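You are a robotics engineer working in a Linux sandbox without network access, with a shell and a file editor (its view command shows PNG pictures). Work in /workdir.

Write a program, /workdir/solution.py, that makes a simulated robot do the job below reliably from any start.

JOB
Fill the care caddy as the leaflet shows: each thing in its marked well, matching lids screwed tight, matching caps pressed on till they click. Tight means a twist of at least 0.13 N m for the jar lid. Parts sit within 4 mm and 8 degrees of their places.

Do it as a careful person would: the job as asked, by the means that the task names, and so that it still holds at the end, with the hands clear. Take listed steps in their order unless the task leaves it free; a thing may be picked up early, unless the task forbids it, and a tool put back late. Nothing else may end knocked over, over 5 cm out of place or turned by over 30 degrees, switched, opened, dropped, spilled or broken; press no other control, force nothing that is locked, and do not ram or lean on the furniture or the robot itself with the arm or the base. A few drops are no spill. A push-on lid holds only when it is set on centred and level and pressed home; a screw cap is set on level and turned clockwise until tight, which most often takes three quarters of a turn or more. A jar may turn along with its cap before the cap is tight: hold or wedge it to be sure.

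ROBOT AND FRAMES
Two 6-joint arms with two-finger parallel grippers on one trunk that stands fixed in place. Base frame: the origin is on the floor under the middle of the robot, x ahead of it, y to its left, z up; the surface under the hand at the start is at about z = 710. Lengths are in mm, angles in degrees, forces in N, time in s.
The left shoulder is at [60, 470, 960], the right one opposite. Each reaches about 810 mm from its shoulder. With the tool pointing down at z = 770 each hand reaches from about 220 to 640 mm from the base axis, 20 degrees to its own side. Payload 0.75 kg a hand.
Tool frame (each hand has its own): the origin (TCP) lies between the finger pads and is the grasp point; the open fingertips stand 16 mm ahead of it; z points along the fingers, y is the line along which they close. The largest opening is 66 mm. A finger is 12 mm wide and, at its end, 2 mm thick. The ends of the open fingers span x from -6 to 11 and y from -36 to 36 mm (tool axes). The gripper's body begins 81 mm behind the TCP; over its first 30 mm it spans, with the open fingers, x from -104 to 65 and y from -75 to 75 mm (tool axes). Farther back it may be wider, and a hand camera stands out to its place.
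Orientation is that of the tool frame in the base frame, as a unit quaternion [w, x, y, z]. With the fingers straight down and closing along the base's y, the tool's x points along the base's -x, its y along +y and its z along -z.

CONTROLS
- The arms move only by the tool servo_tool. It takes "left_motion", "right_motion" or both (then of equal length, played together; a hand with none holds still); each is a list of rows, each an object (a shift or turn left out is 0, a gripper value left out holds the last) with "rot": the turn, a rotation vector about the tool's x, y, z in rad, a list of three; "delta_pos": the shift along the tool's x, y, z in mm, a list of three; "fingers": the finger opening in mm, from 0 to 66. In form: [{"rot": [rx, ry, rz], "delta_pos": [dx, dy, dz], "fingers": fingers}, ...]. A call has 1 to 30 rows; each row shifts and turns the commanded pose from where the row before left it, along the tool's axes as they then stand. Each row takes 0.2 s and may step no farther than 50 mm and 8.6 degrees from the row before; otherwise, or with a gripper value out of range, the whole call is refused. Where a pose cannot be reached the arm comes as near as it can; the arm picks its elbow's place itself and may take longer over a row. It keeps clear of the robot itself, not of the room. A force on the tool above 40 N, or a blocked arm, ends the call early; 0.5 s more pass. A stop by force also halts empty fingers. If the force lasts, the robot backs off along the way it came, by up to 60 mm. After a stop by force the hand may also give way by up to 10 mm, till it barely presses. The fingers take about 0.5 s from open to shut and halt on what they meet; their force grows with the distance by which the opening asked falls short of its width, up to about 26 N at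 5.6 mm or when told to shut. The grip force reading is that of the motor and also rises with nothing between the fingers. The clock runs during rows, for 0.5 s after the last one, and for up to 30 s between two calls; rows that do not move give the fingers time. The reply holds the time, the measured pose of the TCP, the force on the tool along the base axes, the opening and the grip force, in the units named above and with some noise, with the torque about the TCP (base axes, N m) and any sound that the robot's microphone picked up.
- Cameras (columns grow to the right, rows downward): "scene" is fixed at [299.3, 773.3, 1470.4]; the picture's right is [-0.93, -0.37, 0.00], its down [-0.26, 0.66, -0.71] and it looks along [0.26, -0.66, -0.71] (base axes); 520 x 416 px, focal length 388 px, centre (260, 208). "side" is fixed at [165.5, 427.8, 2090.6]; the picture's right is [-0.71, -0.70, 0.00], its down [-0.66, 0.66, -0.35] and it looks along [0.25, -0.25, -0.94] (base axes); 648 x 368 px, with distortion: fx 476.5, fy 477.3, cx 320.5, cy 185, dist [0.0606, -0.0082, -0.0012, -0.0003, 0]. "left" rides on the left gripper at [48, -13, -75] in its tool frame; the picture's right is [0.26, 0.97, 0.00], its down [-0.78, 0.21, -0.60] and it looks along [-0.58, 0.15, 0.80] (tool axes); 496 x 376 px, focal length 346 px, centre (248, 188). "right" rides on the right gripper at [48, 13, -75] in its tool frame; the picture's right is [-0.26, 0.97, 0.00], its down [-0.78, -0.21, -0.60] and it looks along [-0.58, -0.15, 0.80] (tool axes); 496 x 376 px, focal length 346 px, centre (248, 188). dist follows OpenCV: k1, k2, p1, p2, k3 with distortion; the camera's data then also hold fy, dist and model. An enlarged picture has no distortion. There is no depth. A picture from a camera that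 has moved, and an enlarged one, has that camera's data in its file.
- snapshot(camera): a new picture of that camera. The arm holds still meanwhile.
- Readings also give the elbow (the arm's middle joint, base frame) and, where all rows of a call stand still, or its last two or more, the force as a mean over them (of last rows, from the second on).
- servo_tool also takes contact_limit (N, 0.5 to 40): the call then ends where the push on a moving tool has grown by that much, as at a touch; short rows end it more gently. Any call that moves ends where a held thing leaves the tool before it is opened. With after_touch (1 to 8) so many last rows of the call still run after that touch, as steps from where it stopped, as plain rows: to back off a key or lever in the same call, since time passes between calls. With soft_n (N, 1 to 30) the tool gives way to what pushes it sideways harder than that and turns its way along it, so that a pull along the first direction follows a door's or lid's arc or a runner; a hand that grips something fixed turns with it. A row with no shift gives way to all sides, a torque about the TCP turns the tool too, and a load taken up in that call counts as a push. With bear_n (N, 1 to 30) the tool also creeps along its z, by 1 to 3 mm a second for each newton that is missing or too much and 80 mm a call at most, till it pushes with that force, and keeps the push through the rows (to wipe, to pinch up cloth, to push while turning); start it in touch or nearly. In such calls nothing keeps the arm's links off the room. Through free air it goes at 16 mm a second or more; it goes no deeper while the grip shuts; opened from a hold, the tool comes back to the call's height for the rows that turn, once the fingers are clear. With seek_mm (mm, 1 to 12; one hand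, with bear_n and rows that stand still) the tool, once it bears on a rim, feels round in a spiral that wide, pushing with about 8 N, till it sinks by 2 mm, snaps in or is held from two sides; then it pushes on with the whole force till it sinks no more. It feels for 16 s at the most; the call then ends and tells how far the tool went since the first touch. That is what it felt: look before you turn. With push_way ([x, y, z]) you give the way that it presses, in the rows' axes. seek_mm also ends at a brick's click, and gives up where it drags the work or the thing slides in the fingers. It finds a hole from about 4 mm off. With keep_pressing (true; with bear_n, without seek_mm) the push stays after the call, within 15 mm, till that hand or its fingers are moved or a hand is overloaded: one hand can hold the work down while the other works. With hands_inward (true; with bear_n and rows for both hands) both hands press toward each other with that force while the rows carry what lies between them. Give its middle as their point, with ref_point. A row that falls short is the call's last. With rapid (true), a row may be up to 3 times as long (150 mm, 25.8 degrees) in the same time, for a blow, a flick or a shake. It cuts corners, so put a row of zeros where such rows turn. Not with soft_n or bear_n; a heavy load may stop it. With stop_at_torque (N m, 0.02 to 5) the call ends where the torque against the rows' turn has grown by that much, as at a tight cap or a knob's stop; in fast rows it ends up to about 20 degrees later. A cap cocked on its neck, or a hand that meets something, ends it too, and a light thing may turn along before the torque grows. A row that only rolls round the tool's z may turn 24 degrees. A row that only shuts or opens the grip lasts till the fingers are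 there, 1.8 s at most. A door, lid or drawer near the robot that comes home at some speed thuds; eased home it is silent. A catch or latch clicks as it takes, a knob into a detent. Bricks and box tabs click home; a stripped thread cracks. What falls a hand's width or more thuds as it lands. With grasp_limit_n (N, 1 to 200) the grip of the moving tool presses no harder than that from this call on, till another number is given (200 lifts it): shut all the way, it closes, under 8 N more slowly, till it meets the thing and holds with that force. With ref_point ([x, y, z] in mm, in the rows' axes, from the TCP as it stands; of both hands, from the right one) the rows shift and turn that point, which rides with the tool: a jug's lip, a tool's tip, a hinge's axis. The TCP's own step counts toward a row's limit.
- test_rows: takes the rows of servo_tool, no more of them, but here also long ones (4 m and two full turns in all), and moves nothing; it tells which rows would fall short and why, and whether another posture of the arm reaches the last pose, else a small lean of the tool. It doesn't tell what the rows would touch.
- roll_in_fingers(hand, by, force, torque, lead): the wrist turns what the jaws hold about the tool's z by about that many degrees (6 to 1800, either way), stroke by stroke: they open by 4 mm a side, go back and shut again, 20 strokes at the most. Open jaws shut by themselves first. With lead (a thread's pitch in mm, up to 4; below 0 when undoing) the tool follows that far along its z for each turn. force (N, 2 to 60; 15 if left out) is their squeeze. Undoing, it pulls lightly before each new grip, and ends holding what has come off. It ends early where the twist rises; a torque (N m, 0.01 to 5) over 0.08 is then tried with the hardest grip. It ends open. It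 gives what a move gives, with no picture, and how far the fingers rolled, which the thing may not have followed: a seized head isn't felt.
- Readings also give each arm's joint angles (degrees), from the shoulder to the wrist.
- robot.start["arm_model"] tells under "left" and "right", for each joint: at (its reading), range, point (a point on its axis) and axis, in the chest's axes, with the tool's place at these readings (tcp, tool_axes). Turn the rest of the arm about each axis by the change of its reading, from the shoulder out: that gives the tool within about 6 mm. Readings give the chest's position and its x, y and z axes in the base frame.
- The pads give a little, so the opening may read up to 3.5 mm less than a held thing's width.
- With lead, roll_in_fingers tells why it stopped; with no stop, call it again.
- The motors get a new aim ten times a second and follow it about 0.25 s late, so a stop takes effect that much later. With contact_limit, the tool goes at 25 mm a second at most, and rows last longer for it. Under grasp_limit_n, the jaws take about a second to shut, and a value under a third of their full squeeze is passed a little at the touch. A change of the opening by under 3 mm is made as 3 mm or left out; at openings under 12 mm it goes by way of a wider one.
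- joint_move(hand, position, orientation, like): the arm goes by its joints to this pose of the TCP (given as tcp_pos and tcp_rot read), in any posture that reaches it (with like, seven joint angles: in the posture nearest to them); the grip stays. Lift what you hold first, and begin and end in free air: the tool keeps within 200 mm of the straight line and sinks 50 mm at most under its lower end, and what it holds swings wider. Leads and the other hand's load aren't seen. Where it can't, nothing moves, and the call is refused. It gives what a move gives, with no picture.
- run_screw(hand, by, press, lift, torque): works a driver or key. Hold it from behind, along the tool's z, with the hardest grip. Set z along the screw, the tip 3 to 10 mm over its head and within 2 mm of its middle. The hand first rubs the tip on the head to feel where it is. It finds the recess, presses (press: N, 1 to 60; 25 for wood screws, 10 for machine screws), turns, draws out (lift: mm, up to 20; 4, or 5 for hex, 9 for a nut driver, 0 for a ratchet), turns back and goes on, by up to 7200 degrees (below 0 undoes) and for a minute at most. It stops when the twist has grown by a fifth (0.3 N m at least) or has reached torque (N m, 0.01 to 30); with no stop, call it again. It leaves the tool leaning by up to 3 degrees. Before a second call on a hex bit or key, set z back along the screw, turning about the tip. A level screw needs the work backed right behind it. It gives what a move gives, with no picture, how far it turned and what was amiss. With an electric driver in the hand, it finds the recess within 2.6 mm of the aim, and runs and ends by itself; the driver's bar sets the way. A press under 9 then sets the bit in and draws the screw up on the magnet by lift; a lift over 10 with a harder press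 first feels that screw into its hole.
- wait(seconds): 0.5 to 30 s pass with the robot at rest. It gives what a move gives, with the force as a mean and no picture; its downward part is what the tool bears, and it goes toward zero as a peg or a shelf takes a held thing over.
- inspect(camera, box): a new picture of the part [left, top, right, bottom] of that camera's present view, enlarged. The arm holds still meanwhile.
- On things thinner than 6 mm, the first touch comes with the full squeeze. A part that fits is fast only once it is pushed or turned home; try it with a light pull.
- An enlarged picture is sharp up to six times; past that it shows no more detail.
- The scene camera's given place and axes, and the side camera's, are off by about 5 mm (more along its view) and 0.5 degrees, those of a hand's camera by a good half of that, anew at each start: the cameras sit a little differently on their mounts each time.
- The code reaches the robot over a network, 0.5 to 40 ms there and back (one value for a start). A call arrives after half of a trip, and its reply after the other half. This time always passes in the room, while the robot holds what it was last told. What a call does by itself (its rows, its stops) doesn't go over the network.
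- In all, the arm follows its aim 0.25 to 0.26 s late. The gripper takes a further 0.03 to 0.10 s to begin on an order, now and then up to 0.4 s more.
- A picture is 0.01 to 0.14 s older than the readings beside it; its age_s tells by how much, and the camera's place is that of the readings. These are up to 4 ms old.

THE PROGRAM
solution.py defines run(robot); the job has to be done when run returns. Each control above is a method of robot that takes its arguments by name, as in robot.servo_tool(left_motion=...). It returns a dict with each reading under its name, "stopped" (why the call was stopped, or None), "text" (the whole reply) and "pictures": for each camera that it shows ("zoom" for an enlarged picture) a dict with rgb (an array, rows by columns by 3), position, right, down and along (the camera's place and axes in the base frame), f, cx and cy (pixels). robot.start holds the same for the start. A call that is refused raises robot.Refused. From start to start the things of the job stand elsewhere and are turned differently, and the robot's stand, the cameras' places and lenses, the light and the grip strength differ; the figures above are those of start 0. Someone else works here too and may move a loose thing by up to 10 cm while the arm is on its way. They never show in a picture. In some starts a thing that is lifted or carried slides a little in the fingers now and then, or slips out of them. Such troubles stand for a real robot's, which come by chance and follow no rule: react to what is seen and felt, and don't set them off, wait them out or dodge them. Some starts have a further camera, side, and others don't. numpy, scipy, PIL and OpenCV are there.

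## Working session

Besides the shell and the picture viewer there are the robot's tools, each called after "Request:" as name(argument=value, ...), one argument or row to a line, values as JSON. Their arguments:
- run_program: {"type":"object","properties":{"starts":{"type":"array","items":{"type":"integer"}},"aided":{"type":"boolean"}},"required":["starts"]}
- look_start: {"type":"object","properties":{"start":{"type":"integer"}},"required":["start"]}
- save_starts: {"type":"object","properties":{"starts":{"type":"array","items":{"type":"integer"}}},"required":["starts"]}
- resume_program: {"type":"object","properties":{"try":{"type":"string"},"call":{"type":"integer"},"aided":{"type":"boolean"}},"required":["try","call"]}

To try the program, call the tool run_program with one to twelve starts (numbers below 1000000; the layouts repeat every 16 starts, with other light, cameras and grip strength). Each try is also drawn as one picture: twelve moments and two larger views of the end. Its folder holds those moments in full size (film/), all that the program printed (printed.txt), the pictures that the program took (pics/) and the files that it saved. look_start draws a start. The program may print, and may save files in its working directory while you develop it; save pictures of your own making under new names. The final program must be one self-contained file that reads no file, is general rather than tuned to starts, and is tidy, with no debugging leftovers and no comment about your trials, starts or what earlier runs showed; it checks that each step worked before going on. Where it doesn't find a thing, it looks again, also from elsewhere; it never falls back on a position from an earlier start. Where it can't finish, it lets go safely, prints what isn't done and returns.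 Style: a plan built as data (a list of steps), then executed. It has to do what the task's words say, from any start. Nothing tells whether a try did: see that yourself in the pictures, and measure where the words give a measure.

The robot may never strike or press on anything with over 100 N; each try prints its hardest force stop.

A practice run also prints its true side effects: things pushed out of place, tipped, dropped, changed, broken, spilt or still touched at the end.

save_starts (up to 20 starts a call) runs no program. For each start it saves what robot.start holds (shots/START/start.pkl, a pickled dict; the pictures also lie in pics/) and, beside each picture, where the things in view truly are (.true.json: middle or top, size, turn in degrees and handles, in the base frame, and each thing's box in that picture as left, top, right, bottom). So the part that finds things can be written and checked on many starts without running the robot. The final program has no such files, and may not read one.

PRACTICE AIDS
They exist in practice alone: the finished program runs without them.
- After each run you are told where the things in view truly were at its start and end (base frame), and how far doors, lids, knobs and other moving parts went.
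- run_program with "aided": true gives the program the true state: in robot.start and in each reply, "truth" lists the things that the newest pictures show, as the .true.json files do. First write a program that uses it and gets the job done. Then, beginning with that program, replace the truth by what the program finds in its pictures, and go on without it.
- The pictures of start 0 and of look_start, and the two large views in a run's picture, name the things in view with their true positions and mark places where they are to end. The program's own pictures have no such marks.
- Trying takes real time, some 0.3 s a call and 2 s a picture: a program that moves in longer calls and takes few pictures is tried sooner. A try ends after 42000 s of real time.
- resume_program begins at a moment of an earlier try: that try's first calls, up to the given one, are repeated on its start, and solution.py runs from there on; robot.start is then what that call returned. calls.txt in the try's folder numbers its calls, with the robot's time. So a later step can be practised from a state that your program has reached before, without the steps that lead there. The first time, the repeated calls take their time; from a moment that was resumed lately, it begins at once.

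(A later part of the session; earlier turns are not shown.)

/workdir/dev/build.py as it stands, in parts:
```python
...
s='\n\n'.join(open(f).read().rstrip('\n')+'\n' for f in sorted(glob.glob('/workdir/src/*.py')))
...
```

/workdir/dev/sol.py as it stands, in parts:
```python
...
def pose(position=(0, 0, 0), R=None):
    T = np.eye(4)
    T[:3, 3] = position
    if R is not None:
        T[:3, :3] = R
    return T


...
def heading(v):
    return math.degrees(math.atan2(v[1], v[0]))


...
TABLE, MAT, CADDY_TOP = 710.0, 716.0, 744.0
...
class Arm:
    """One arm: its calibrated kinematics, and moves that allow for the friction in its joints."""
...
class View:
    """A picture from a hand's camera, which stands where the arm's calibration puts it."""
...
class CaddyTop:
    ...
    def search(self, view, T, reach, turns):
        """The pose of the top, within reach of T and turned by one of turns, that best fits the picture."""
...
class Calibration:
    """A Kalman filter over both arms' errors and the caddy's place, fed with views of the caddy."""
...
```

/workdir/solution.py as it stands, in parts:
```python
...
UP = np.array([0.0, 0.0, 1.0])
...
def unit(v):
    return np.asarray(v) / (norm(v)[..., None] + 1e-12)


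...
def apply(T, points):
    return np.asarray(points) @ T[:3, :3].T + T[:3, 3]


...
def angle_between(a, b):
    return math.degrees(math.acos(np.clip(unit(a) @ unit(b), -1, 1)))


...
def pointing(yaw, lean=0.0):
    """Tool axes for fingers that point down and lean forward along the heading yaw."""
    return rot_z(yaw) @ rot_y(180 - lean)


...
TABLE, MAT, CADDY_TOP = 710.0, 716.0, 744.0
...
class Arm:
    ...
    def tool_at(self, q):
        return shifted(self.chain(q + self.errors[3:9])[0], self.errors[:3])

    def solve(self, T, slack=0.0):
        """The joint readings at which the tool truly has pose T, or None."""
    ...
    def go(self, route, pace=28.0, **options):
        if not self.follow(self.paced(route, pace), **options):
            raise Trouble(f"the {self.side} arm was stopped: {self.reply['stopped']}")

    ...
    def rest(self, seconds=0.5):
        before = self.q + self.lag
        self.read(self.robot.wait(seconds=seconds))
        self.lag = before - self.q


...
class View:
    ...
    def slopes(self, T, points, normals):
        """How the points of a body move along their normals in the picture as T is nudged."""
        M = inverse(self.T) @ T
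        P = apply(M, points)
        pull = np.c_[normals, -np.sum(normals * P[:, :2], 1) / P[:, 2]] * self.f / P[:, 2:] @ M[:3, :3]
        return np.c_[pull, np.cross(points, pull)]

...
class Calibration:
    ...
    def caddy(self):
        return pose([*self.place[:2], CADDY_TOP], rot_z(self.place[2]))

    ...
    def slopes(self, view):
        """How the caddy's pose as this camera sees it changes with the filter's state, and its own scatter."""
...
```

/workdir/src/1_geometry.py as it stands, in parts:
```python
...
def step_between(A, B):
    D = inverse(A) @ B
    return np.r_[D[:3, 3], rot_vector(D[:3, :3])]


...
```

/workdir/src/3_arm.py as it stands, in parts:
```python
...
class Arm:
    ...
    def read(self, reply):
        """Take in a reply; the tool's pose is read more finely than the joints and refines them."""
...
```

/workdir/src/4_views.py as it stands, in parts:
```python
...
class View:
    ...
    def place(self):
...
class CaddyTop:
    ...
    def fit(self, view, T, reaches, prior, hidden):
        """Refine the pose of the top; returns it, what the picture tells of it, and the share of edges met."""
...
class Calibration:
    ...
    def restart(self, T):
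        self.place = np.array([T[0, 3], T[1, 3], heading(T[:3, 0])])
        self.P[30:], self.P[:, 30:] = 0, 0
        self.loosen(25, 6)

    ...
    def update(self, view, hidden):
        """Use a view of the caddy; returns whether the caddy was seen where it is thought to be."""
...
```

```bash
cd /workdir && cat dev/e1.py dev/hooks.py dev/build.py dev/tt.py dev/mont.py; ls runs/010_start1 runs/010_start1/pics | head -60; python3 dev/tt.py 0
```

```text
def run(robot):
    arms=[Arm(robot,'left'),Arm(robot,'right')];log=[];t0=time.time()
    def jmove(a,T):
        q=a.solve(T)
        if q is None: print('unreach',a.side,T[:3,3]);return False
        a.go([a.q+(q-a.q)*k/8 for k in range(1,9)]);return True
    def park(a): jmove(a,pose([230,-480*a.sign,990],pointing(0,0)))
    for a in arms: park(a)
    for a in arms:
        s=-a.sign
        for x,y,z,yaw,lean in [(240,660,950,0,-12),(240,510,950,0,-12),(240,360,950,0,-12),(240,210,950,0,-12),(240,60,950,-10,-12),(330,40,940,-10,0),(400,140,940,-15,0),(420,270,940,-10,-5),(420,400,940,-10,-5),(420,540,940,-10,-5)]:
            if jmove(a,pose([x,s*y,z],pointing(s*yaw,lean))):
                a.rest();log.append((a.side,a.q,a.width,robot.snapshot(camera=a.side)['pictures'][a.side]))
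        for x,y,z,yaw,lean in [(430,230,900,-70,10),(480,200,880,-90,25),(400,60,870,-20,15),(380,20,900,20,10),(470,100,860,-50,30),(400,150,980,-35,-5),(450,170,850,-10,5)]:
            if jmove(a,pose([x,s*y,z],pointing(s*yaw,lean))):
                a.rest();log.append((a.side,a.q,a.width,robot.snapshot(camera=a.side)['pictures'][a.side]))
        if a.side=='left':
          for p,yaw,lean in [((460,150,850),-40,5),((560,80,860),-40,35),((520,50,850),-90,25)]:
            T=pose(p,pointing(yaw,lean));jmove(a,shifted(T,[0,0,40]));a.slide(T);out=[]
            for i in range(7):
                m=T[:3,3]-a.tool[:3,3];out.append((round(float(norm(m[:2])),1),round(float(m[2]),1)));a.follow([a.toward(T,(0,0,0))])
            print(out)
            out=[]
            for i in range(4):
                T=shifted(T,[0,0,-5]);a.slide(T);m=T[:3,3]-a.tool[:3,3];out.append((round(float(norm(m[:2])),1),round(float(m[2]),1)))
            print(' down',out)
        jmove(a,pose([350,s*250,980],pointing(0,0)));park(a)
    pickle.dump(({k:v for k,v in robot.start.items()},log),open('log.pkl','wb'));print(time.time()-t0)
import pickle, time
np.set_printoptions(precision=2, suppress=True, linewidth=170)
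import glob,sys,shutil
s='\n\n'.join(open(f).read().rstrip('\n')+'\n' for f in sorted(glob.glob('/workdir/src/*.py')))
open('/workdir/dev/sol.py','w').write(s)
if sys.argv[1:]==['final']: open('/workdir/solution.py','w').write(s)
elif sys.argv[1:]: open('/workdir/solution.py','w').write(s+'\n\n'+open('/workdir/dev/hooks.py').read()+'\n\n'+open(sys.argv[1]).read())
print(len(s.splitlines()),'lines')
import json,glob,sys,pickle
def truth(s):
    out={}
    for f in sorted(glob.glob(f'shots/{s}/pics/*.true.json')):
        for t in json.load(open(f))['things']:
            out[(t['name'],tuple(t.get('centre',t.get('top'))))]=t
    return list(out.values())
if __name__=='__main__':
  for s in sys.argv[1:]:
    d=pickle.load(open(f'shots/{s}/start.pkl','rb'))
    print('---',s,list(d['pictures']),d['pictures']['scene']['position'],d['left_tcp_pos'],d['right_tcp_pos'],d['chest position'])
    print('; '.join(f"{t['name'].split()[0][:5]}{t['name'].split()[-1][:3]} {[int(c) for c in t['centre']]} y{t['yaw']:.0f}"+(f" T{t['tilt']}" if t['tilt'] else '') for t in sorted(truth(s),key=lambda t:t['name'])))
import sys,cv2,numpy as np
def mont(ims,cols,out,scale=1):
    ims=[cv2.imread(i) if isinstance(i,str) else i for i in ims]
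    ims=[i for i in ims if i is not None]
    ims=[cv2.resize(i,None,fx=scale,fy=scale,interpolation=cv2.INTER_CUBIC if scale>1 else cv2.INTER_AREA) for i in ims]
    h=max(i.shape[0] for i in ims);w=max(i.shape[1] for i in ims)
    rows=(len(ims)+cols-1)//cols
    M=np.zeros((rows*h,cols*w,3),np.uint8)
    for k,i in enumerate(ims):
        M[k//cols*h:k//cols*h+i.shape[0],k%cols*w:k%cols*w+i.shape[1]]=i
    cv2.imwrite(out,M)
if __name__=='__main__':
    mont(sys.argv[4:],int(sys.argv[2]),sys.argv[1],float(sys.argv[3]))
runs/010_start1:
calls.txt
film
film.png
log.pkl
pics
printed.txt
solution.py

runs/010_start1/pics:
000_left.json
000_left.png
000_right.json
000_right.png
000_scene.json
000_scene.png
000_side.json
000_side.png
006_left.json
006_left.png
010_left.json
010_left.png
013_left.json
013_left.png
017_left.json
017_left.png
020_left.json
020_left.png
024_left.json
024_left.png
027_left.json
027_left.png
031_left.json
031_left.png
034_left.json
034_left.png
038_left.json
038_left.png
042_left.json
042_left.png
045_left.json
045_left.png
049_left.json
049_left.png
052_left.json
052_left.png
056_left.json
056_left.png
059_left.json
059_left.png
063_left.json
063_left.png
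115_right.json
115_right.png
118_right.json
118_right.png
122_right.json
122_right.png
125_right.json
125_right.png
--- 0 ['scene', 'right', 'left', 'side'] [ 299.3  773.3 1470.4] [340.1, 95.0, 991.5] [371.9, -189.4, 1018.0] [0.1, -0.2, 960.0]
carecad [514, 50, 730] y-90; cleanbot [594, 350, 763] y-90; creamjar [538, -250, 738] y-90; creamjar [538, -325, 738] y-90; creamjar [270, -138, 732] y-57; freshbot [532, 365, 763] y-152; mediubru [298, 307, 730] y123; paintdau [600, -275, 755] y-90; paintdau [607, -181, 755] y-156; paintdau [600, -330, 755] y-90; paintdau [509, -378, 749] y-8; protebot [620, 262, 763] y-124; softbru [437, 252, 736] y-3; spraycap [526, 441, 729] y-143; stiffbru [393, 456, 736] y-81; suedeera [349, -260, 733] y-147 T8
```

View /workdir/start0/pics/000_scene.png

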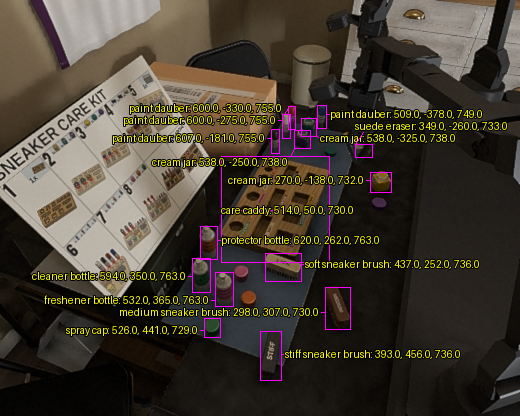

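```bash
cd /workdir && python3 dev/mont.py v/a.png 4 0.8 $(ls runs/010_start20/pics/*_left.png | sed -n 2,17p) && python3 dev/mont.py v/b.png 4 0.8 $(ls runs/010_start20/pics/*_right.png | sed -n 2,17p); python3 dev/tt.py 4
```

```text
--- 4 ['scene', 'right', 'left', 'side'] [ -44.1 -587.2 1728.3] [417.9, 295.6, 1031.5] [362.9, -666.6, 974.1] [-0.0, 0.0, 960.1]
carecad [514, 150, 730] y-90; cleanbot [594, 450, 763] y-90; creamjar [538, -150, 738] y-90; creamjar [538, -225, 738] y-90; creamjar [351, 74, 736] y11 T10; freshbot [594, 520, 763] y-90; mediubru [388, 605, 723] y164 T90; paintdau [556, -65, 755] y-104; paintdau [600, -65, 755] y-90; paintdau [600, -230, 755] y-90; paintdau [600, -120, 755] y-90; protebot [620, 369, 763] y104; softbru [398, 377, 736] y87; spraycap [520, 568, 727] y-31 T17; stiffbru [342, 487, 733] y123 T7; suedeera [494, -97, 735] y173
```

View /workdir/v/a.png

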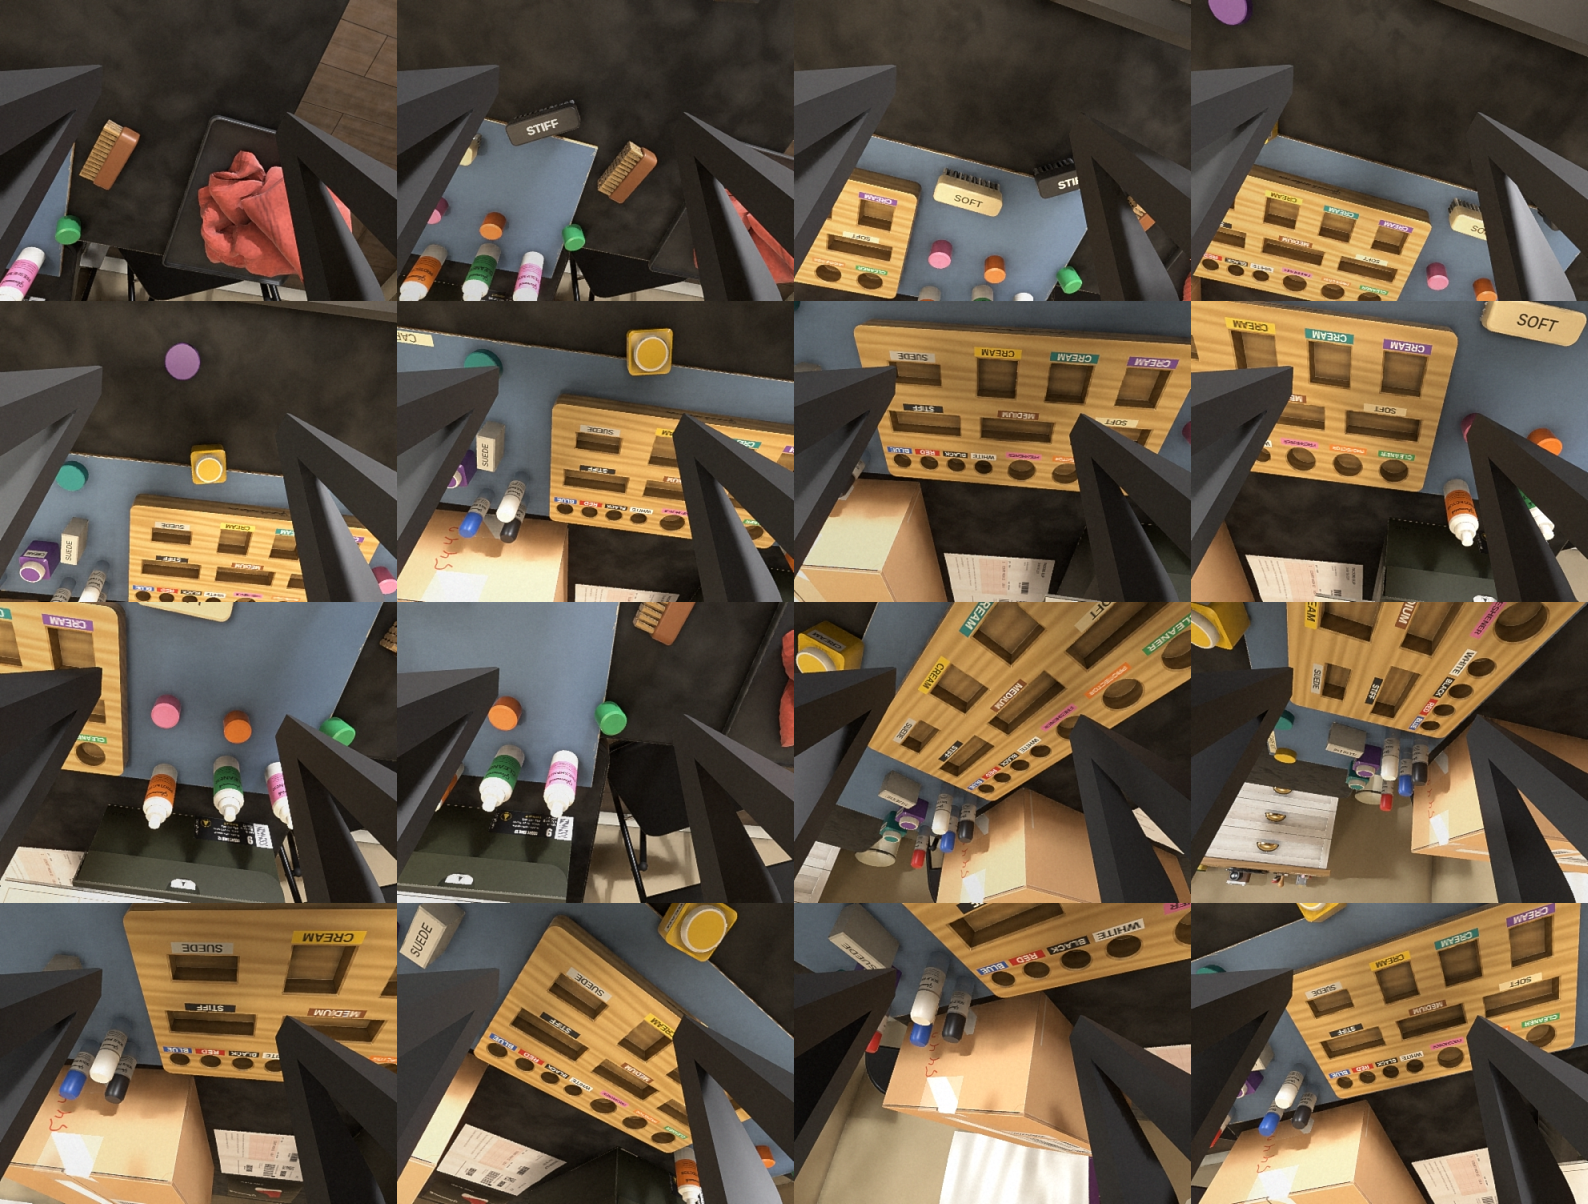

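View /workdir/v/b.png

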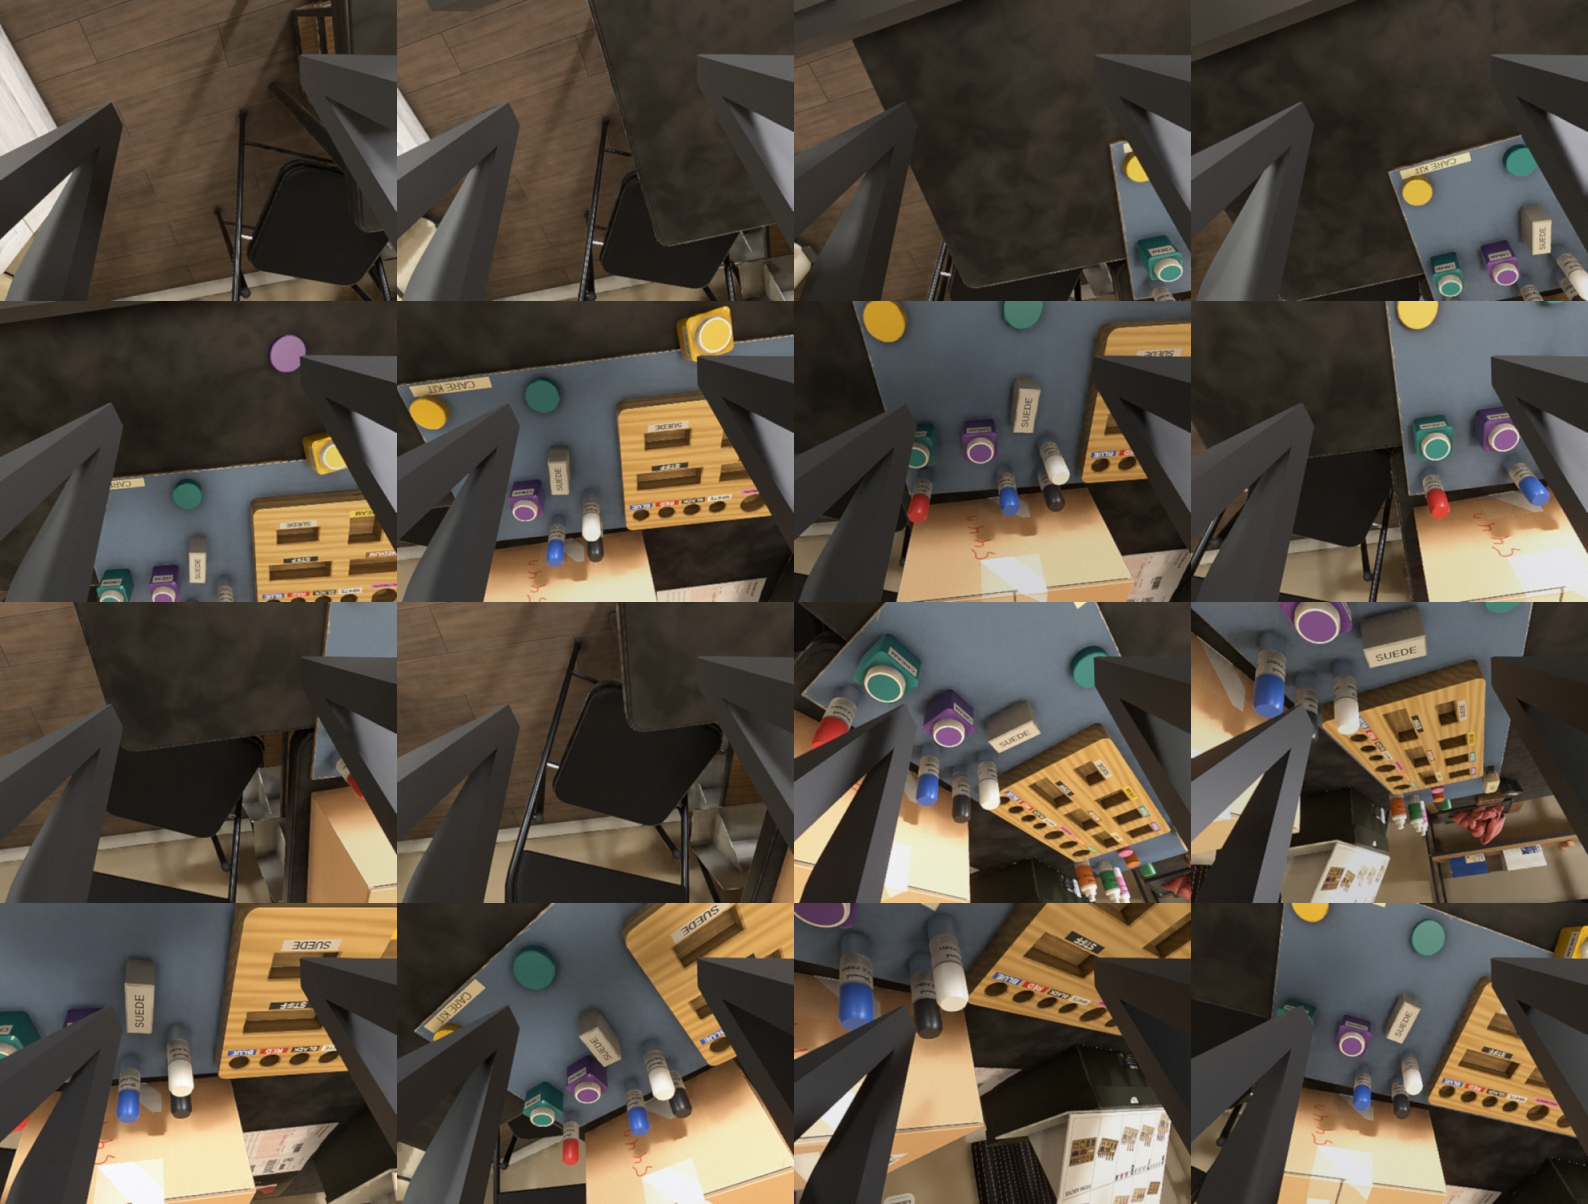

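```bash
cd /workdir && cat > dev/off.py <<'EOF'
import sys,pickle,time,json,glob
sys.path.insert(0,'/workdir/dev')
from sol import *
np.set_printoptions(precision=2, suppress=True, linewidth=170)
class Fake:
    def __init__(s,start): s.start=start
def load(run):
    start,log=pickle.load(open(f'/workdir/runs/{run}/log.pkl','rb'))
    r=Fake(start);arms=[Arm(r,'left'),Arm(r,'right')];views=[]
    for side,q,w,pic in log:
        a=arms[side=='right'];a.q=q;a.width=w;views.append(View(pic,a))
    return r,arms,views
EOF
cat > dev/t8.py <<'EOF'
from off import *
for run in sys.argv[1:]:
    r,arms,views=load(run)
    cal=Calibration(arms);nohide=lambda P:np.zeros(len(P),bool)
    for k,v in enumerate(views):
        t=time.time();s,T=cal.top.search(v,pose([510,30,CADDY_TOP]),160,range(0,360,6))
        print(k,v.arm.side,round(s,1),T[:2,3],round(heading(T[:3,0])),round(time.time()-t,2))
EOF
python3 dev/build.py && cd dev && python3 t8.py 010_start20 010_start1
```

```text
735 lines
0 left 0.0 [350. 190.] 0 0.78
1 left 4.7 [490.78 241.73] 54 0.76
2 left 110.3 [486. 158.] -90 0.78
3 left 288.1 [507.47 158.97] -96 0.76
4 left 258.9 [531.96 162.43] -96 0.8
5 left 260.9 [530.39 166.62] -96 0.85
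6 left 386.2 [512.49 168.5 ] -96 0.92
7 left 272.0 [504. 162.] -90 0.89
8 left 86.6 [496. 162.] -90 0.84
9 left 1.6 [492.8  250.02] -132 0.83
10 left 175.8 [495.84 182.31] -96 0.85
11 left 147.0 [497.21 176.14] -96 0.85
12 left 255.7 [524.01 163.27] -96 0.85
13 left 237.9 [536.78 169.97] -96 0.83
14 left 143.0 [504.74 171.32] -96 0.83
15 left 384.6 [511.13 174.67] -96 0.82
16 left 229.2 [507.68 160.96] -96 0.88
17 right 0.0 [350. 190.] 0 0.83
18 right 0.3 [ 548.92 -188.63] 144 0.9
19 right 17.0 [ 506. -104.] 90 0.89
20 right 44.1 [415.63 -57.99] 114 0.92
21 right 149.2 [515.15 153.21] -84 0.9
22 right 182.6 [520. 150.] -90 0.91
23 right 86.0 [492.74 136.78] -84 0.91
24 right 41.9 [661.04 -86.85] -84 0.89
25 right 46.8 [684.38 -98.48] 96 0.9
26 right 0.2 [ 513.02 -182.58] -138 0.88
27 right 175.8 [472.43 100.46] -84 0.9
28 right 127.5 [478.59  22.68] -84 0.9
29 right 186.5 [495.68 147.14] -84 0.89
30 right 98.7 [518. 150.] -90 0.9
31 right 136.9 [478.82 135.32] -84 0.91
32 right 189.3 [495.36 131.02] -84 0.9
33 right 43.1 [ 563.25 -120.93] 108 0.95
0 left 0.0 [350. 190.] 0 0.89
1 left 9.7 [521.84 255.96] -48 0.9
2 left 30.2 [370. 166.] 180 0.91
3 left 42.6 [420.85 116.69] 18 0.84
4 left 310.6 [470.75 -18.16] 174 0.87
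5 left 382.0 [469.18 -13.97] 174 0.82
6 left 199.5 [463.42 -11.36] 174 0.84
7 left 45.3 [661.46 150.83] 174 0.84
8 left 36.6 [656. 168.] 90 0.85
9 left 9.0 [670. 188.] -90 0.84
10 left 246.2 [450.13  -3.93] 174 0.84
11 left 237.2 [448.76   2.25] 174 0.85
12 left 244.3 [466.77 -17.74] 174 0.87
13 left 236.3 [469.39 -11.98] 174 0.87
14 left 243.4 [455.05 -14.5 ] 174 0.89
15 left 339.0 [463.63  -9.37] 174 0.86
16 left 55.5 [620.  80.] 0 0.85
17 right 0.0 [350. 190.] 0 0.87
18 right 0.2 [ 525.86 -191.51] 138 0.86
19 right 20.3 [ 365.3  -123.97] 6 0.91
20 right 47.6 [446. -12.] 180 0.91
21 right 430.9 [446.57   0.47] 174 0.88
22 right 419.7 [448.76   2.25] 174 0.87
23 right 203.7 [458.71   1.2 ] 174 0.88
24 right 35.8 [649.91 -89.52] -168 0.87
25 right 24.0 [ 482.69 -187.61] 126 0.86
26 right 5.0 [ 498.16 -195.96] 42 0.86
27 right 123.3 [473.26   5.71] 174 0.89
28 right 124.9 [473.26   5.71] 174 0.88
29 right 306.0 [456.09  -4.55] 174 0.86
30 right 214.3 [448.35  -1.73] 174 0.84
31 right 124.6 [477.24   5.29] 174 0.83
32 right 239.3 [457.14   5.39] 174 0.83
33 right 84.1 [464.05  -5.39] 174 0.85
```

```bash
cd /workdir && cat > dev/t9.py <<'EOF'
from off import *
for run in sys.argv[1:]:
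    r,arms,views=load(run)
    cal=Calibration(arms);nohide=lambda P:np.zeros(len(P),bool)
    v=views[5]
    s,T=cal.top.search(v,pose([510,30,CADDY_TOP]),160,range(0,360,6));cal.restart(T)
    for k in [5,6,15,4,10,12,13,11,14,16,3,7,2,8,22,21,29,27,32,31,30,23,28,33]:
        v=views[k];v.place();t=time.time();ok=cal.update(v,nohide)
        print(k,v.arm.side,ok,np.round(cal.last,2),cal.place,np.sqrt(np.diag(cal.P))[30:],v.arm.errors[:12],round(time.time()-t,2))
    for k,v in enumerate(views):
        v.place();T,H,share,count=cal.top.fit(v,cal.caddy,(6,4,3,2,2),np.diag([.01]*3+[1000]*3),nohide)
        if count>60: d=step_between(cal.caddy,T);print(k,round(share,2),count,d[:3],np.degrees(d[3:]))
EOF
cd dev && python3 t9.py 010_start20 010_start1
```

```text
5 left True [  0.88 659.     5.03] [523.63 140.41 -91.47] [ 9.12 12.23  3.02] [ 0.17  0.67 -0.22 -0.28 -0.13 -0.16  2.45 -2.97 -0.37  0.28 -0.12  0.32] 0.13
6 left True [  0.9  947.     0.61] [521.84 142.97 -90.44] [7.04 8.69 1.01] [ 0.22  0.61 -0.31 -0.22 -0.08 -0.16  2.35 -3.2   0.71  0.37 -0.29  0.38] 0.13
15 left True [   0.89 1104.      0.98] [521.67 143.83 -90.5 ] [6.84 8.49 1.  ] [ 0.22  0.58 -0.16 -0.19 -0.03 -0.12  2.44 -3.24  0.64  1.61  0.23  0.12] 0.03
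4 left True [  0.84 672.     2.03] [522.05 143.54 -90.8 ] [6.74 8.45 0.95] [ 0.21  0.59 -0.45 -0.21  0.08 -0.49  2.51 -2.94  0.3   2.33 -0.41  0.48] 0.02
10 left True [   0.92 1019.      2.93] [521.75 144.15 -90.88] [6.61 8.32 0.94] [ 0.22  0.58 -1.13 -0.18 -0.15 -0.39  2.52 -2.77  0.27  2.57 -0.77  1.56] 0.02
12 left True [  0.93 639.     5.8 ] [522.94 145.05 -90.51] [6.55 8.29 0.93] [ 0.19  0.55 -1.7  -0.27 -0.06 -0.42  2.45 -2.92  0.56  2.14  0.2   0.65] 0.02
13 left True [  0.89 889.     1.37] [523.57 144.7  -90.49] [6.48 8.26 0.93] [ 0.17  0.56 -1.79 -0.29  0.01 -0.53  2.46 -2.91  0.56  2.    0.57  0.73] 0.02
11 left True [  0.95 726.     1.97] [523.51 144.97 -90.5 ] [6.46 8.25 0.92] [ 0.18  0.55 -1.94 -0.3  -0.02 -0.49  2.45 -2.92  0.55  2.13  0.43  0.7 ] 0.02
14 left True [  0.98 409.     1.6 ] [523.61 144.83 -90.48] [6.46 8.25 0.92] [ 0.17  0.56 -1.55 -0.3  -0.03 -0.47  2.46 -2.96  0.57  2.01  0.27  1.05] 0.02
16 left True [  0.95 689.     1.66] [523.82 145.33 -90.46] [6.45 8.22 0.92] [ 0.17  0.55 -1.4  -0.34 -0.04 -0.42  2.45 -2.99  0.54  2.18  0.21  1.09] 0.02
3 left True [  0.89 857.     1.5 ] [523.79 145.34 -90.48] [6.44 8.2  0.92] [ 0.17  0.54 -1.77 -0.34 -0.07 -0.45  2.46 -2.94  0.51  2.15  0.22  1.01] 0.02
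7 left True [  0.89 707.     5.58] [523.97 145.76 -90.46] [6.43 8.19 0.92] [ 0.16  0.53 -2.02 -0.38 -0.12 -0.4   2.45 -2.94  0.5   2.19  0.24  1.09] 0.02
2 left True [  0.91 323.     1.12] [523.77 145.97 -90.47] [6.43 8.18 0.92] [ 0.17  0.53 -2.33 -0.38 -0.19 -0.34  2.46 -2.93  0.48  2.23  0.25  1.04] 0.01
8 left True [  0.91 157.     4.42] [524.4  146.21 -90.44] [6.41 8.18 0.92] [ 0.15  0.52 -2.48 -0.43 -0.17 -0.4   2.43 -2.91  0.48  2.22  0.35  1.16] 0.01
22 right True [  0.89 475.     6.02] [521.   146.32 -90.72] [3.96 4.6  0.56] [ 1.91 -2.28  0.09 -1.64 -0.17 -0.07  3.49 -0.42  0.88 -0.78  0.8   0.34] 0.12
21 right True [  0.84 346.     0.2 ] [521.51 146.79 -90.62] [3.3  4.21 0.39] [ 1.89 -2.03  0.08 -1.73 -0.18 -0.09  3.5  -0.42  0.7  -0.69  0.62  0.67] 0.02
29 right True [  0.85 282.     2.53] [521.84 147.45 -90.6 ] [3.17 4.07 0.36] [ 1.7  -2.5   0.17 -1.56 -0.26 -0.12  3.64 -0.38  0.85 -0.23  2.31  1.62] 0.01
27 right True [   0.85 1005.      2.81] [521.92 146.88 -90.6 ] [3.07 3.98 0.33] [ 1.63 -1.89 -0.28 -1.48 -0.23 -0.14  3.59 -0.54  0.91 -1.98  2.69  1.85] 0.15
32 right True [  0.92 413.     3.12] [522.06 147.09 -90.58] [3.06 3.97 0.33] [ 1.58 -1.99 -0.37 -1.46 -0.14 -0.32  3.53 -0.44  0.96 -1.86  2.5   1.97] 0.01
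31 right True [  0.95 442.     1.01] [522.26 147.51 -90.55] [3.05 3.92 0.33] [ 1.53 -2.19 -0.22 -1.46 -0.13 -0.27  3.55 -0.55  0.93 -1.66  2.99  2.05] 0.02
30 right True [  0.81 141.     2.14] [522.83 147.97 -90.47] [3.01 3.85 0.32] [ 1.41 -2.02 -0.25 -1.43  0.01 -0.41  3.54 -0.55  0.88 -2.26  3.71  2.21] 0.01
23 right True [ 0.99 93.    0.97] [522.88 147.9  -90.47] [3.01 3.84 0.32] [ 1.39 -1.9  -0.31 -1.44 -0.01 -0.39  3.53 -0.54  0.88 -2.32  3.69  2.29] 0.01
28 right True [   0.83 1221.      4.73] [522.86 147.5  -90.47] [3.   3.81 0.32] [ 1.4  -1.51  0.28 -1.45 -0.07 -0.16  3.53 -0.72  0.9  -2.45  3.45  2.67] 0.03
33 right False [0. 0.] [522.86 147.5  -90.47] [3.   3.81 0.32] [ 1.4  -1.51  0.28 -1.45 -0.07 -0.16  3.53 -0.72  0.9  -2.45  3.45  2.67] 0.0
2 0.91 324 [-0.39 -0.05  0.88] [-0.01 -0.04  0.11]
3 0.88 853 [-0.44  0.16 -0.33] [0.12 0.09 0.12]
4 0.84 654 [-0.61 -0.2  -0.87] [0.05 0.04 0.11]
5 0.9 621 [ 0.26 -0.   -0.34] [0.09 0.07 0.01]
6 0.9 960 [ 0.22 -0.21 -0.25] [0.06 0.03 0.02]
7 0.89 707 [0.18 0.31 0.8 ] [ 0.09 -0.04  0.12]
8 0.92 159 [0.48 0.26 1.06] [-0.01  0.04  0.14]
10 0.92 1016 [-0.39 -0.25  0.43] [-0.02  0.16 -0.02]
11 0.95 723 [ 0.01 -0.11  0.62] [-0.02  0.12  0.01]
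12 0.93 632 [-0.46  0.61 -0.39] [0.08 0.11 0.02]
13 0.89 892 [ 0.07  0.45 -0.18] [0.19 0.1  0.06]
14 0.97 406 [-0.28  0.24 -0.28] [-0.1   0.1  -0.11]
15 0.89 1097 [ 0.17 -0.14 -0.3 ] [ 0.21  0.08 -0.04]
16 0.95 695 [-0.14  0.24  0.15] [-0.01  0.    0.04]
21 0.82 401 [ 0.26  1.01 -1.37] [ 0.11 -0.   -0.03]
22 0.88 463 [-0.29  1.06 -1.42] [ 0.48 -0.12 -0.1 ]
23 0.96 95 [-0.41 -0.37  0.05] [ 0.5  -0.15 -0.17]
27 0.84 1103 [0.66 0.14 0.23] [-0.03 -0.1  -0.13]
28 0.83 1224 [ 0.59 -0.53  0.41] [ 0.01 -0.1   0.11]
29 0.91 326 [-0.2   0.56 -1.4 ] [ 0.2  -0.03  0.  ]
30 0.83 153 [-0.17  0.86 -1.23] [ 0.27 -0.26 -0.04]
31 0.95 443 [-0.65  0.53 -0.73] [0.11 0.09 0.04]
32 0.92 433 [-1.47  0.89 -1.  ] [ 0.77 -0.17 -0.32]
5 left True [   0.9  1080.      1.07] [458.46 -20.79 174.58] [9.06 9.74 3.19] [ 0.27  0.17 -0.36 -0.21  0.24  0.12  1.83 -0.52  0.35  0.07 -0.23  0.52] 0.13
6 left True [  0.89 298.     0.94] [458.62 -19.92 174.97] [8.89 7.82 0.99] [ 0.27  0.15 -0.38 -0.19  0.2   0.18  1.92 -0.43  0.73 -0.14 -0.05  0.71] 0.11
15 left True [  0.88 642.     0.23] [458.78 -19.79 174.98] [8.77 7.6  0.97] [ 0.27  0.15 -0.36 -0.18  0.2   0.17  1.91 -0.43  0.73 -0.09  0.13  0.75] 0.02
4 left True [  0.89 848.     0.71] [459.32 -19.94 175.01] [8.74 7.55 0.93] [ 0.25  0.15 -0.43 -0.19  0.14  0.15  1.93 -0.41  0.76 -0.23  0.19  1.58] 0.02
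10 left True [  0.87 723.     2.93] [458.98 -18.5  174.94] [8.65 7.46 0.92] [ 0.26  0.12 -0.61 -0.16  0.08  0.02  1.96 -0.23  0.72  1.46 -0.11  2.42] 0.02
12 left True [  0.95 711.     2.24] [458.28 -18.14 174.77] [8.6  7.45 0.91] [ 0.28  0.11 -0.17 -0.14  0.09  0.11  1.99 -0.26  0.53  2.21 -0.21  2.39] 0.02
13 left True [  0.96 581.     1.54] [457.83 -18.49 174.78] [8.56 7.37 0.91] [ 0.29  0.12 -0.15 -0.11  0.05  0.12  1.97 -0.23  0.58  1.86 -0.58  2.56] 0.02
11 left True [  0.87 843.     0.73] [457.77 -18.4  174.76] [8.53 7.32 0.91] [ 0.29  0.11  0.11 -0.11  0.04  0.16  1.97 -0.28  0.56  1.97 -0.6   2.67] 0.02
14 left True [  0.93 599.     1.69] [457.49 -18.48 174.68] [8.52 7.31 0.91] [ 0.3   0.12  0.28 -0.09  0.04  0.21  1.97 -0.32  0.5   2.15 -0.46  2.61] 0.02
16 left False [ 0.86 37.  ] [457.49 -18.48 174.68] [8.52 7.31 0.91] [ 0.3   0.12  0.28 -0.09  0.04  0.21  1.97 -0.32  0.5   2.15 -0.46  2.61] 0.01
3 left False [0. 0.] [457.49 -18.48 174.68] [8.52 7.31 0.91] [ 0.3   0.12  0.28 -0.09  0.04  0.21  1.97 -0.32  0.5   2.15 -0.46  2.61] 0.0
7 left False [0. 0.] [457.49 -18.48 174.68] [8.52 7.31 0.91] [ 0.3   0.12  0.28 -0.09  0.04  0.21  1.97 -0.32  0.5   2.15 -0.46  2.61] 0.0
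2 left False [0. 0.] [457.49 -18.48 174.68] [8.52 7.31 0.91] [ 0.3   0.12  0.28 -0.09  0.04  0.21  1.97 -0.32  0.5   2.15 -0.46  2.61] 0.0
8 left False [0. 0.] [457.49 -18.48 174.68] [8.52 7.31 0.91] [ 0.3   0.12  0.28 -0.09  0.04  0.21  1.97 -0.32  0.5   2.15 -0.46  2.61] 0.0
22 right True [   0.92 1120.      1.92] [459.13 -18.55 174.81] [4.91 4.18 0.57] [-0.55  0.91  0.09  0.41  0.08  0.07 -2.67  1.4   1.67  0.33 -0.1  -0.28] 0.13
21 right True [   0.92 1123.      0.65] [459.5  -18.36 174.86] [3.26 3.92 0.36] [-0.54  1.01  0.1   0.35  0.17  0.11 -2.71  1.27  1.58  0.29  0.27 -1.1 ] 0.02
29 right True [  0.94 777.     0.5 ] [459.71 -18.3  174.87] [3.09 3.83 0.34] [-0.63  1.05  0.35  0.42  0.16  0.14 -2.81  1.26  1.63  0.28  0.81 -0.69] 0.02
27 right True [  0.87 789.     1.34] [459.69 -17.92 174.87] [3.   3.76 0.33] [-0.63  0.67  0.7   0.42  0.24  0.05 -2.8   1.3   1.63  0.8   0.74 -0.81] 0.12
32 right True [  0.92 683.     0.63] [459.59 -18.07 174.86] [2.99 3.76 0.33] [-0.6   0.75  0.63  0.41  0.2   0.09 -2.78  1.31  1.61  0.84  0.63 -0.83] 0.02
31 right True [  0.95 646.     0.37] [459.7  -17.79 174.87] [2.97 3.71 0.32] [-0.64  0.54  0.73  0.43  0.25  0.04 -2.79  1.31  1.62  1.    0.86 -0.82] 0.02
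30 right True [  0.95 662.     0.37] [459.59 -17.93 174.86] [2.91 3.64 0.32] [-0.62  0.6   0.71  0.42  0.22  0.07 -2.79  1.32  1.63  1.06  0.73 -0.84] 0.02
23 right True [  0.94 385.     0.94] [459.5  -17.93 174.85] [2.91 3.64 0.32] [-0.61  0.54  0.7   0.42  0.22  0.06 -2.78  1.32  1.63  1.13  0.72 -0.91] 0.01
28 right True [  0.87 745.     0.92] [459.49 -17.79 174.85] [2.9  3.62 0.32] [-0.62  0.4   0.42  0.42  0.24 -0.01 -2.77  1.37  1.63  1.28  0.76 -1.05] 0.02
33 right True [  0.96 108.     2.66] [459.46 -17.64 174.84] [2.9  3.61 0.32] [-0.66  0.19  0.26  0.43  0.26 -0.07 -2.77  1.39  1.65  1.4   0.86 -1.08] 0.01
4 0.9 904 [0.   0.32 0.52] [ 0.06 -0.11 -0.01]
5 0.91 1112 [-0.02 -0.01  0.07] [-0.02 -0.05 -0.02]
6 0.88 322 [-0.26 -0.34 -0.74] [-0.04  0.08  0.03]
10 0.87 751 [ 0.09  0.43 -0.67] [0.12 0.12 0.05]
11 0.87 841 [ 0.01  0.37 -0.44] [0.09 0.06 0.07]
12 0.95 713 [-0.04  0.23  0.35] [ 0.11 -0.04  0.01]
13 0.97 583 [ 0.45  0.02 -0.01] [-0.08 -0.14 -0.  ]
14 0.92 595 [-0.11  0.68 -0.49] [0.1  0.11 0.12]
15 0.87 689 [-0.72  0.11 -0.39] [0.05 0.13 0.08]
21 0.92 1114 [ 0.35 -0.18  0.27] [ 0.08 -0.12  0.06]
22 0.92 1123 [-0.13 -0.26  0.39] [-0.05 -0.02  0.04]
23 0.95 383 [-0.18  0.42  0.24] [ 0.03 -0.01 -0.06]
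27 0.87 780 [-0.15 -0.48 -0.33] [-0.09  0.1  -0.05]
28 0.87 746 [ 0.1  -0.26 -0.37] [-0.04  0.01 -0.04]
29 0.94 771 [ 0.01 -0.07  0.11] [-0.02  0.01 -0.03]
30 0.95 662 [ 0.02 -0.   -0.09] [-0.11 -0.03  0.01]
31 0.95 641 [-0.11 -0.21 -0.15] [-0.08  0.05 -0.02]
32 0.92 674 [-0.4   0.08  0.04] [-0.05  0.05 -0.04]
33 0.95 109 [0.51 0.15 0.11] [-0.14 -0.25  0.08]
```

```bash
cd /workdir && cat > dev/e2.py <<'EOF'
PARK=lambda a: pose([230,-480*a.sign,990],pointing(0,0))
def aims(arm,point,distances,leans,swings):
    base=heading(np.asarray(point)-arm.shoulder)
    for d in distances:
        p=apply(arm.mount,d*unit([0,-0.17,1]))
        for lean in leans:
            for swing in swings:
                R=pointing(base+swing,lean);T=pose(point-R@p,R)
                if T[2,3]>885 and T[0,3]<570:
                    q=arm.solve(T,5)
                    if q is not None and q[2]>30: yield q
def run(robot):
    arms=[Arm(robot,'left'),Arm(robot,'right')];log=[];t0=time.time();cal=Calibration(arms);nohide=lambda P:np.zeros(len(P),bool)
    def jmove(a,q): a.go([a.q+(q-a.q)*k/8 for k in range(1,9)],pace=35)
    def look(a,q,tag):
        jmove(a,q);a.rest();p=robot.snapshot(camera=a.side)['pictures'][a.side];log.append((a.side,a.q,a.width,p,tag));return View(p,a)
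    def park(a): jmove(a,a.solve(PARK(a)))
    for a in arms: park(a)
    out=[]
    for a in arms:
        if cal.place is None:
            best=(0,)
            for y in (50,-70,170):
                v=look(a,next(aims(a,[500,y,CADDY_TOP],[350],range(-20,30,5),[0])),'find')
                s,T=cal.top.search(v,pose([510,y,CADDY_TOP]),160,range(0,360,6))
                if s>best[0]: best=(s,T,v)
                if s>200: break
            cal.restart(best[1]);out.append((round(best[0]),cal.update(best[2],nohide)))
        for k in range(8):
            cands=list(aims(a,cal.caddy[:3,3],[330] if k<2 else [220,280,350],range(-25,41,10),[0] if k==0 else range(-60,61,20)))
            def gain(q):
                v=View.__new__(View);v.arm=a;v.q=q;v.T=a.tool_at(q)@a.mount;v.eye=v.T[:3,3]
                J,S=cal.slopes(v)
                if unit(v.eye-cal.caddy[:3,3])[2]<0.55: return -1e9
                return np.linalg.slogdet(J@cal.P@J.T+S)[1]-np.linalg.slogdet(S)[1] if k else v.eye[2]
            q=max(cands,key=gain);v=look(a,q,'cal');ok=cal.update(v,nohide);out.append((int(ok),*np.round(cal.last[1:]).astype(int).tolist()))
        s=-a.sign
        for j,y in enumerate([0,150,300,450,600] if a.side=='left' else [-50,-200,-350,-480]):
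            for x in ([280,440,590] if j%2 else [590,440,280]):
                q=next(aims(a,[x,y,MAT],[370,340],range(-25,30,5),[0,20,-20]),None)
                if q is None: out.append(('no',x,y));continue
                v=look(a,q,'survey');cal.update(v,nohide)
        park(a)
    pickle.dump(({k:v for k,v in robot.start.items()},log,cal.state),open('log.pkl','wb'));print(round(time.time()-t0),cal.place)
    open('out.txt','w').write(repr(out)+'\n'+repr(cal.state)+repr(np.sqrt(np.diag(cal.P))))
EOF
python3 dev/build.py dev/e2.py && cat > /tmp/chk.py <<'EOF'
import sys;sys.path.insert(0,'/workdir/dev');sys.path.insert(0,'/workdir')
from off import *
import solution as S
r,arms,views=load('010_start20')
for a in arms:
    print(len(list(S.aims(a,np.array([514,150,744.]),[220,280,350],range(-25,41,10),range(-60,61,20)))),len(list(S.aims(a,np.array([514,150,744.]),[330],range(-25,41,10),[0]))))
    for y in ([0,150,300,450,600] if a.side=='left' else [-50,-200,-350,-480]):
        for x in (280,440,590):
            q=next(S.aims(a,[x,y,MAT],[370,340],range(-25,30,5),[0,20,-20]),None)
            if q is None: print(x,y,None);continue
            T=a.tool_at(q);print(x,y,q.round(),T[:3,3].round(),round(angle_between(unit([x,y,MAT]-(T@a.mount)[:3,3]),-UP)))
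EOF
python3 /tmp/chk.py
```

```text
735 lines
54 4
280 0 [ 68.  37.  49.   1. 109.   3.] [234.  27. 992.] 13
440 0 [54. 38. 48.  0. 99.  3.] [360.  52. 980.] 22
590 0 [45. 46. 37. -0. 92.  3.] [469.  68. 960.] 32
280 150 [ 59.  25.  71.   2. 109.   4.] [258. 129. 995.] 7
440 150 [ 45.  39.  46.  -6. 114. -17.] [404. 152. 994.] 9
590 150 [ 34.  43.  39.   0. 103.   3.] [497. 172. 980.] 22
280 300 [ 42.   4. 102.   2. 100.   5.] [265. 274. 995.] 7
440 300 [ 27.  31.  61.   2. 113.   4.] [432. 271. 995.] 7
590 300 [ 21.  36.  51.   1. 103.   3.] [516. 292. 987.] 17
280 450 [ 11.  -7. 114.   2.  98.   5.] [282. 420. 995.] 7
440 450 [  7.  23.  74.   2. 108.   4.] [443. 420. 995.] 7
590 450 [  5.  41.  42.   1. 112.   3.] [545. 422. 992.] 13
280 600 [-26.  -0. 107.   2.  99.   5.] [299. 577. 995.] 7
440 600 [-15.  28.  66.   2. 111.   4.] [454. 573. 995.] 7
590 600 [-11.  43.  39.  -5. 113. -18.] [543. 575. 992.] 13
6 2
280 -50 [ 66.  36.  51.   1. 113.   4.] [244. -54. 995.] 9
440 -50 [ 51.  39.  45.   1. 105.   3.] [372. -80. 987.] 17
590 -50 [ 37.  49.  30.   0. 101. -21.] [ 505. -131.  971.] 27
280 -200 [ 55.  17.  84.   2. 105.   4.] [ 260. -177.  996.] 7
440 -200 [ 39.  34.  55.   1. 111.   4.] [ 407. -187.  995.] 9
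590 -200 [ 29.  47.  31.  -3. 112. -19.] [ 522. -229.  987.] 17
280 -350 [ 34.  -1. 108.   2.  99.   5.] [ 270. -321.  996.] 7
440 -350 [ 21.  27.  67.   2. 110.   4.] [ 435. -320.  996.] 7
590 -350 [ 16.  46.  32.   1. 117.   3.] [ 540. -330.  992.] 13
280 -480 [  3.  -7. 114.   2.  98.   5.] [ 286. -450.  996.] 7
440 -480 [  2.  23.  74.   2. 108.   4.] [ 445. -450.  996.] 7
590 -480 [  2.  41.  42.   1. 112.   3.] [ 547. -449.  992.] 13
```

```bash
cd /workdir && python3 - <<'EOF'
s=open('dev/e2.py').read()
s=s.replace("T[2,3]>885","T[2,3]>860")
s=s.replace("cands=list(aims(a,cal.caddy[:3,3],[330] if k<2 else [220,280,350],range(-25,41,10),[0] if k==0 else range(-60,61,20)))",
"cands=[q for u in ([0] if k<2 else [-80,80]) for q in aims(a,apply(cal.caddy,[u,0,0]),[350,410] if k<2 else [200,270,340],range(-25,41,10),[0] if k==0 else range(-60,61,20))]")
open('dev/e2.py','w').write(s)
EOF
python3 dev/build.py dev/e2.py
```

```text
735 lines
```

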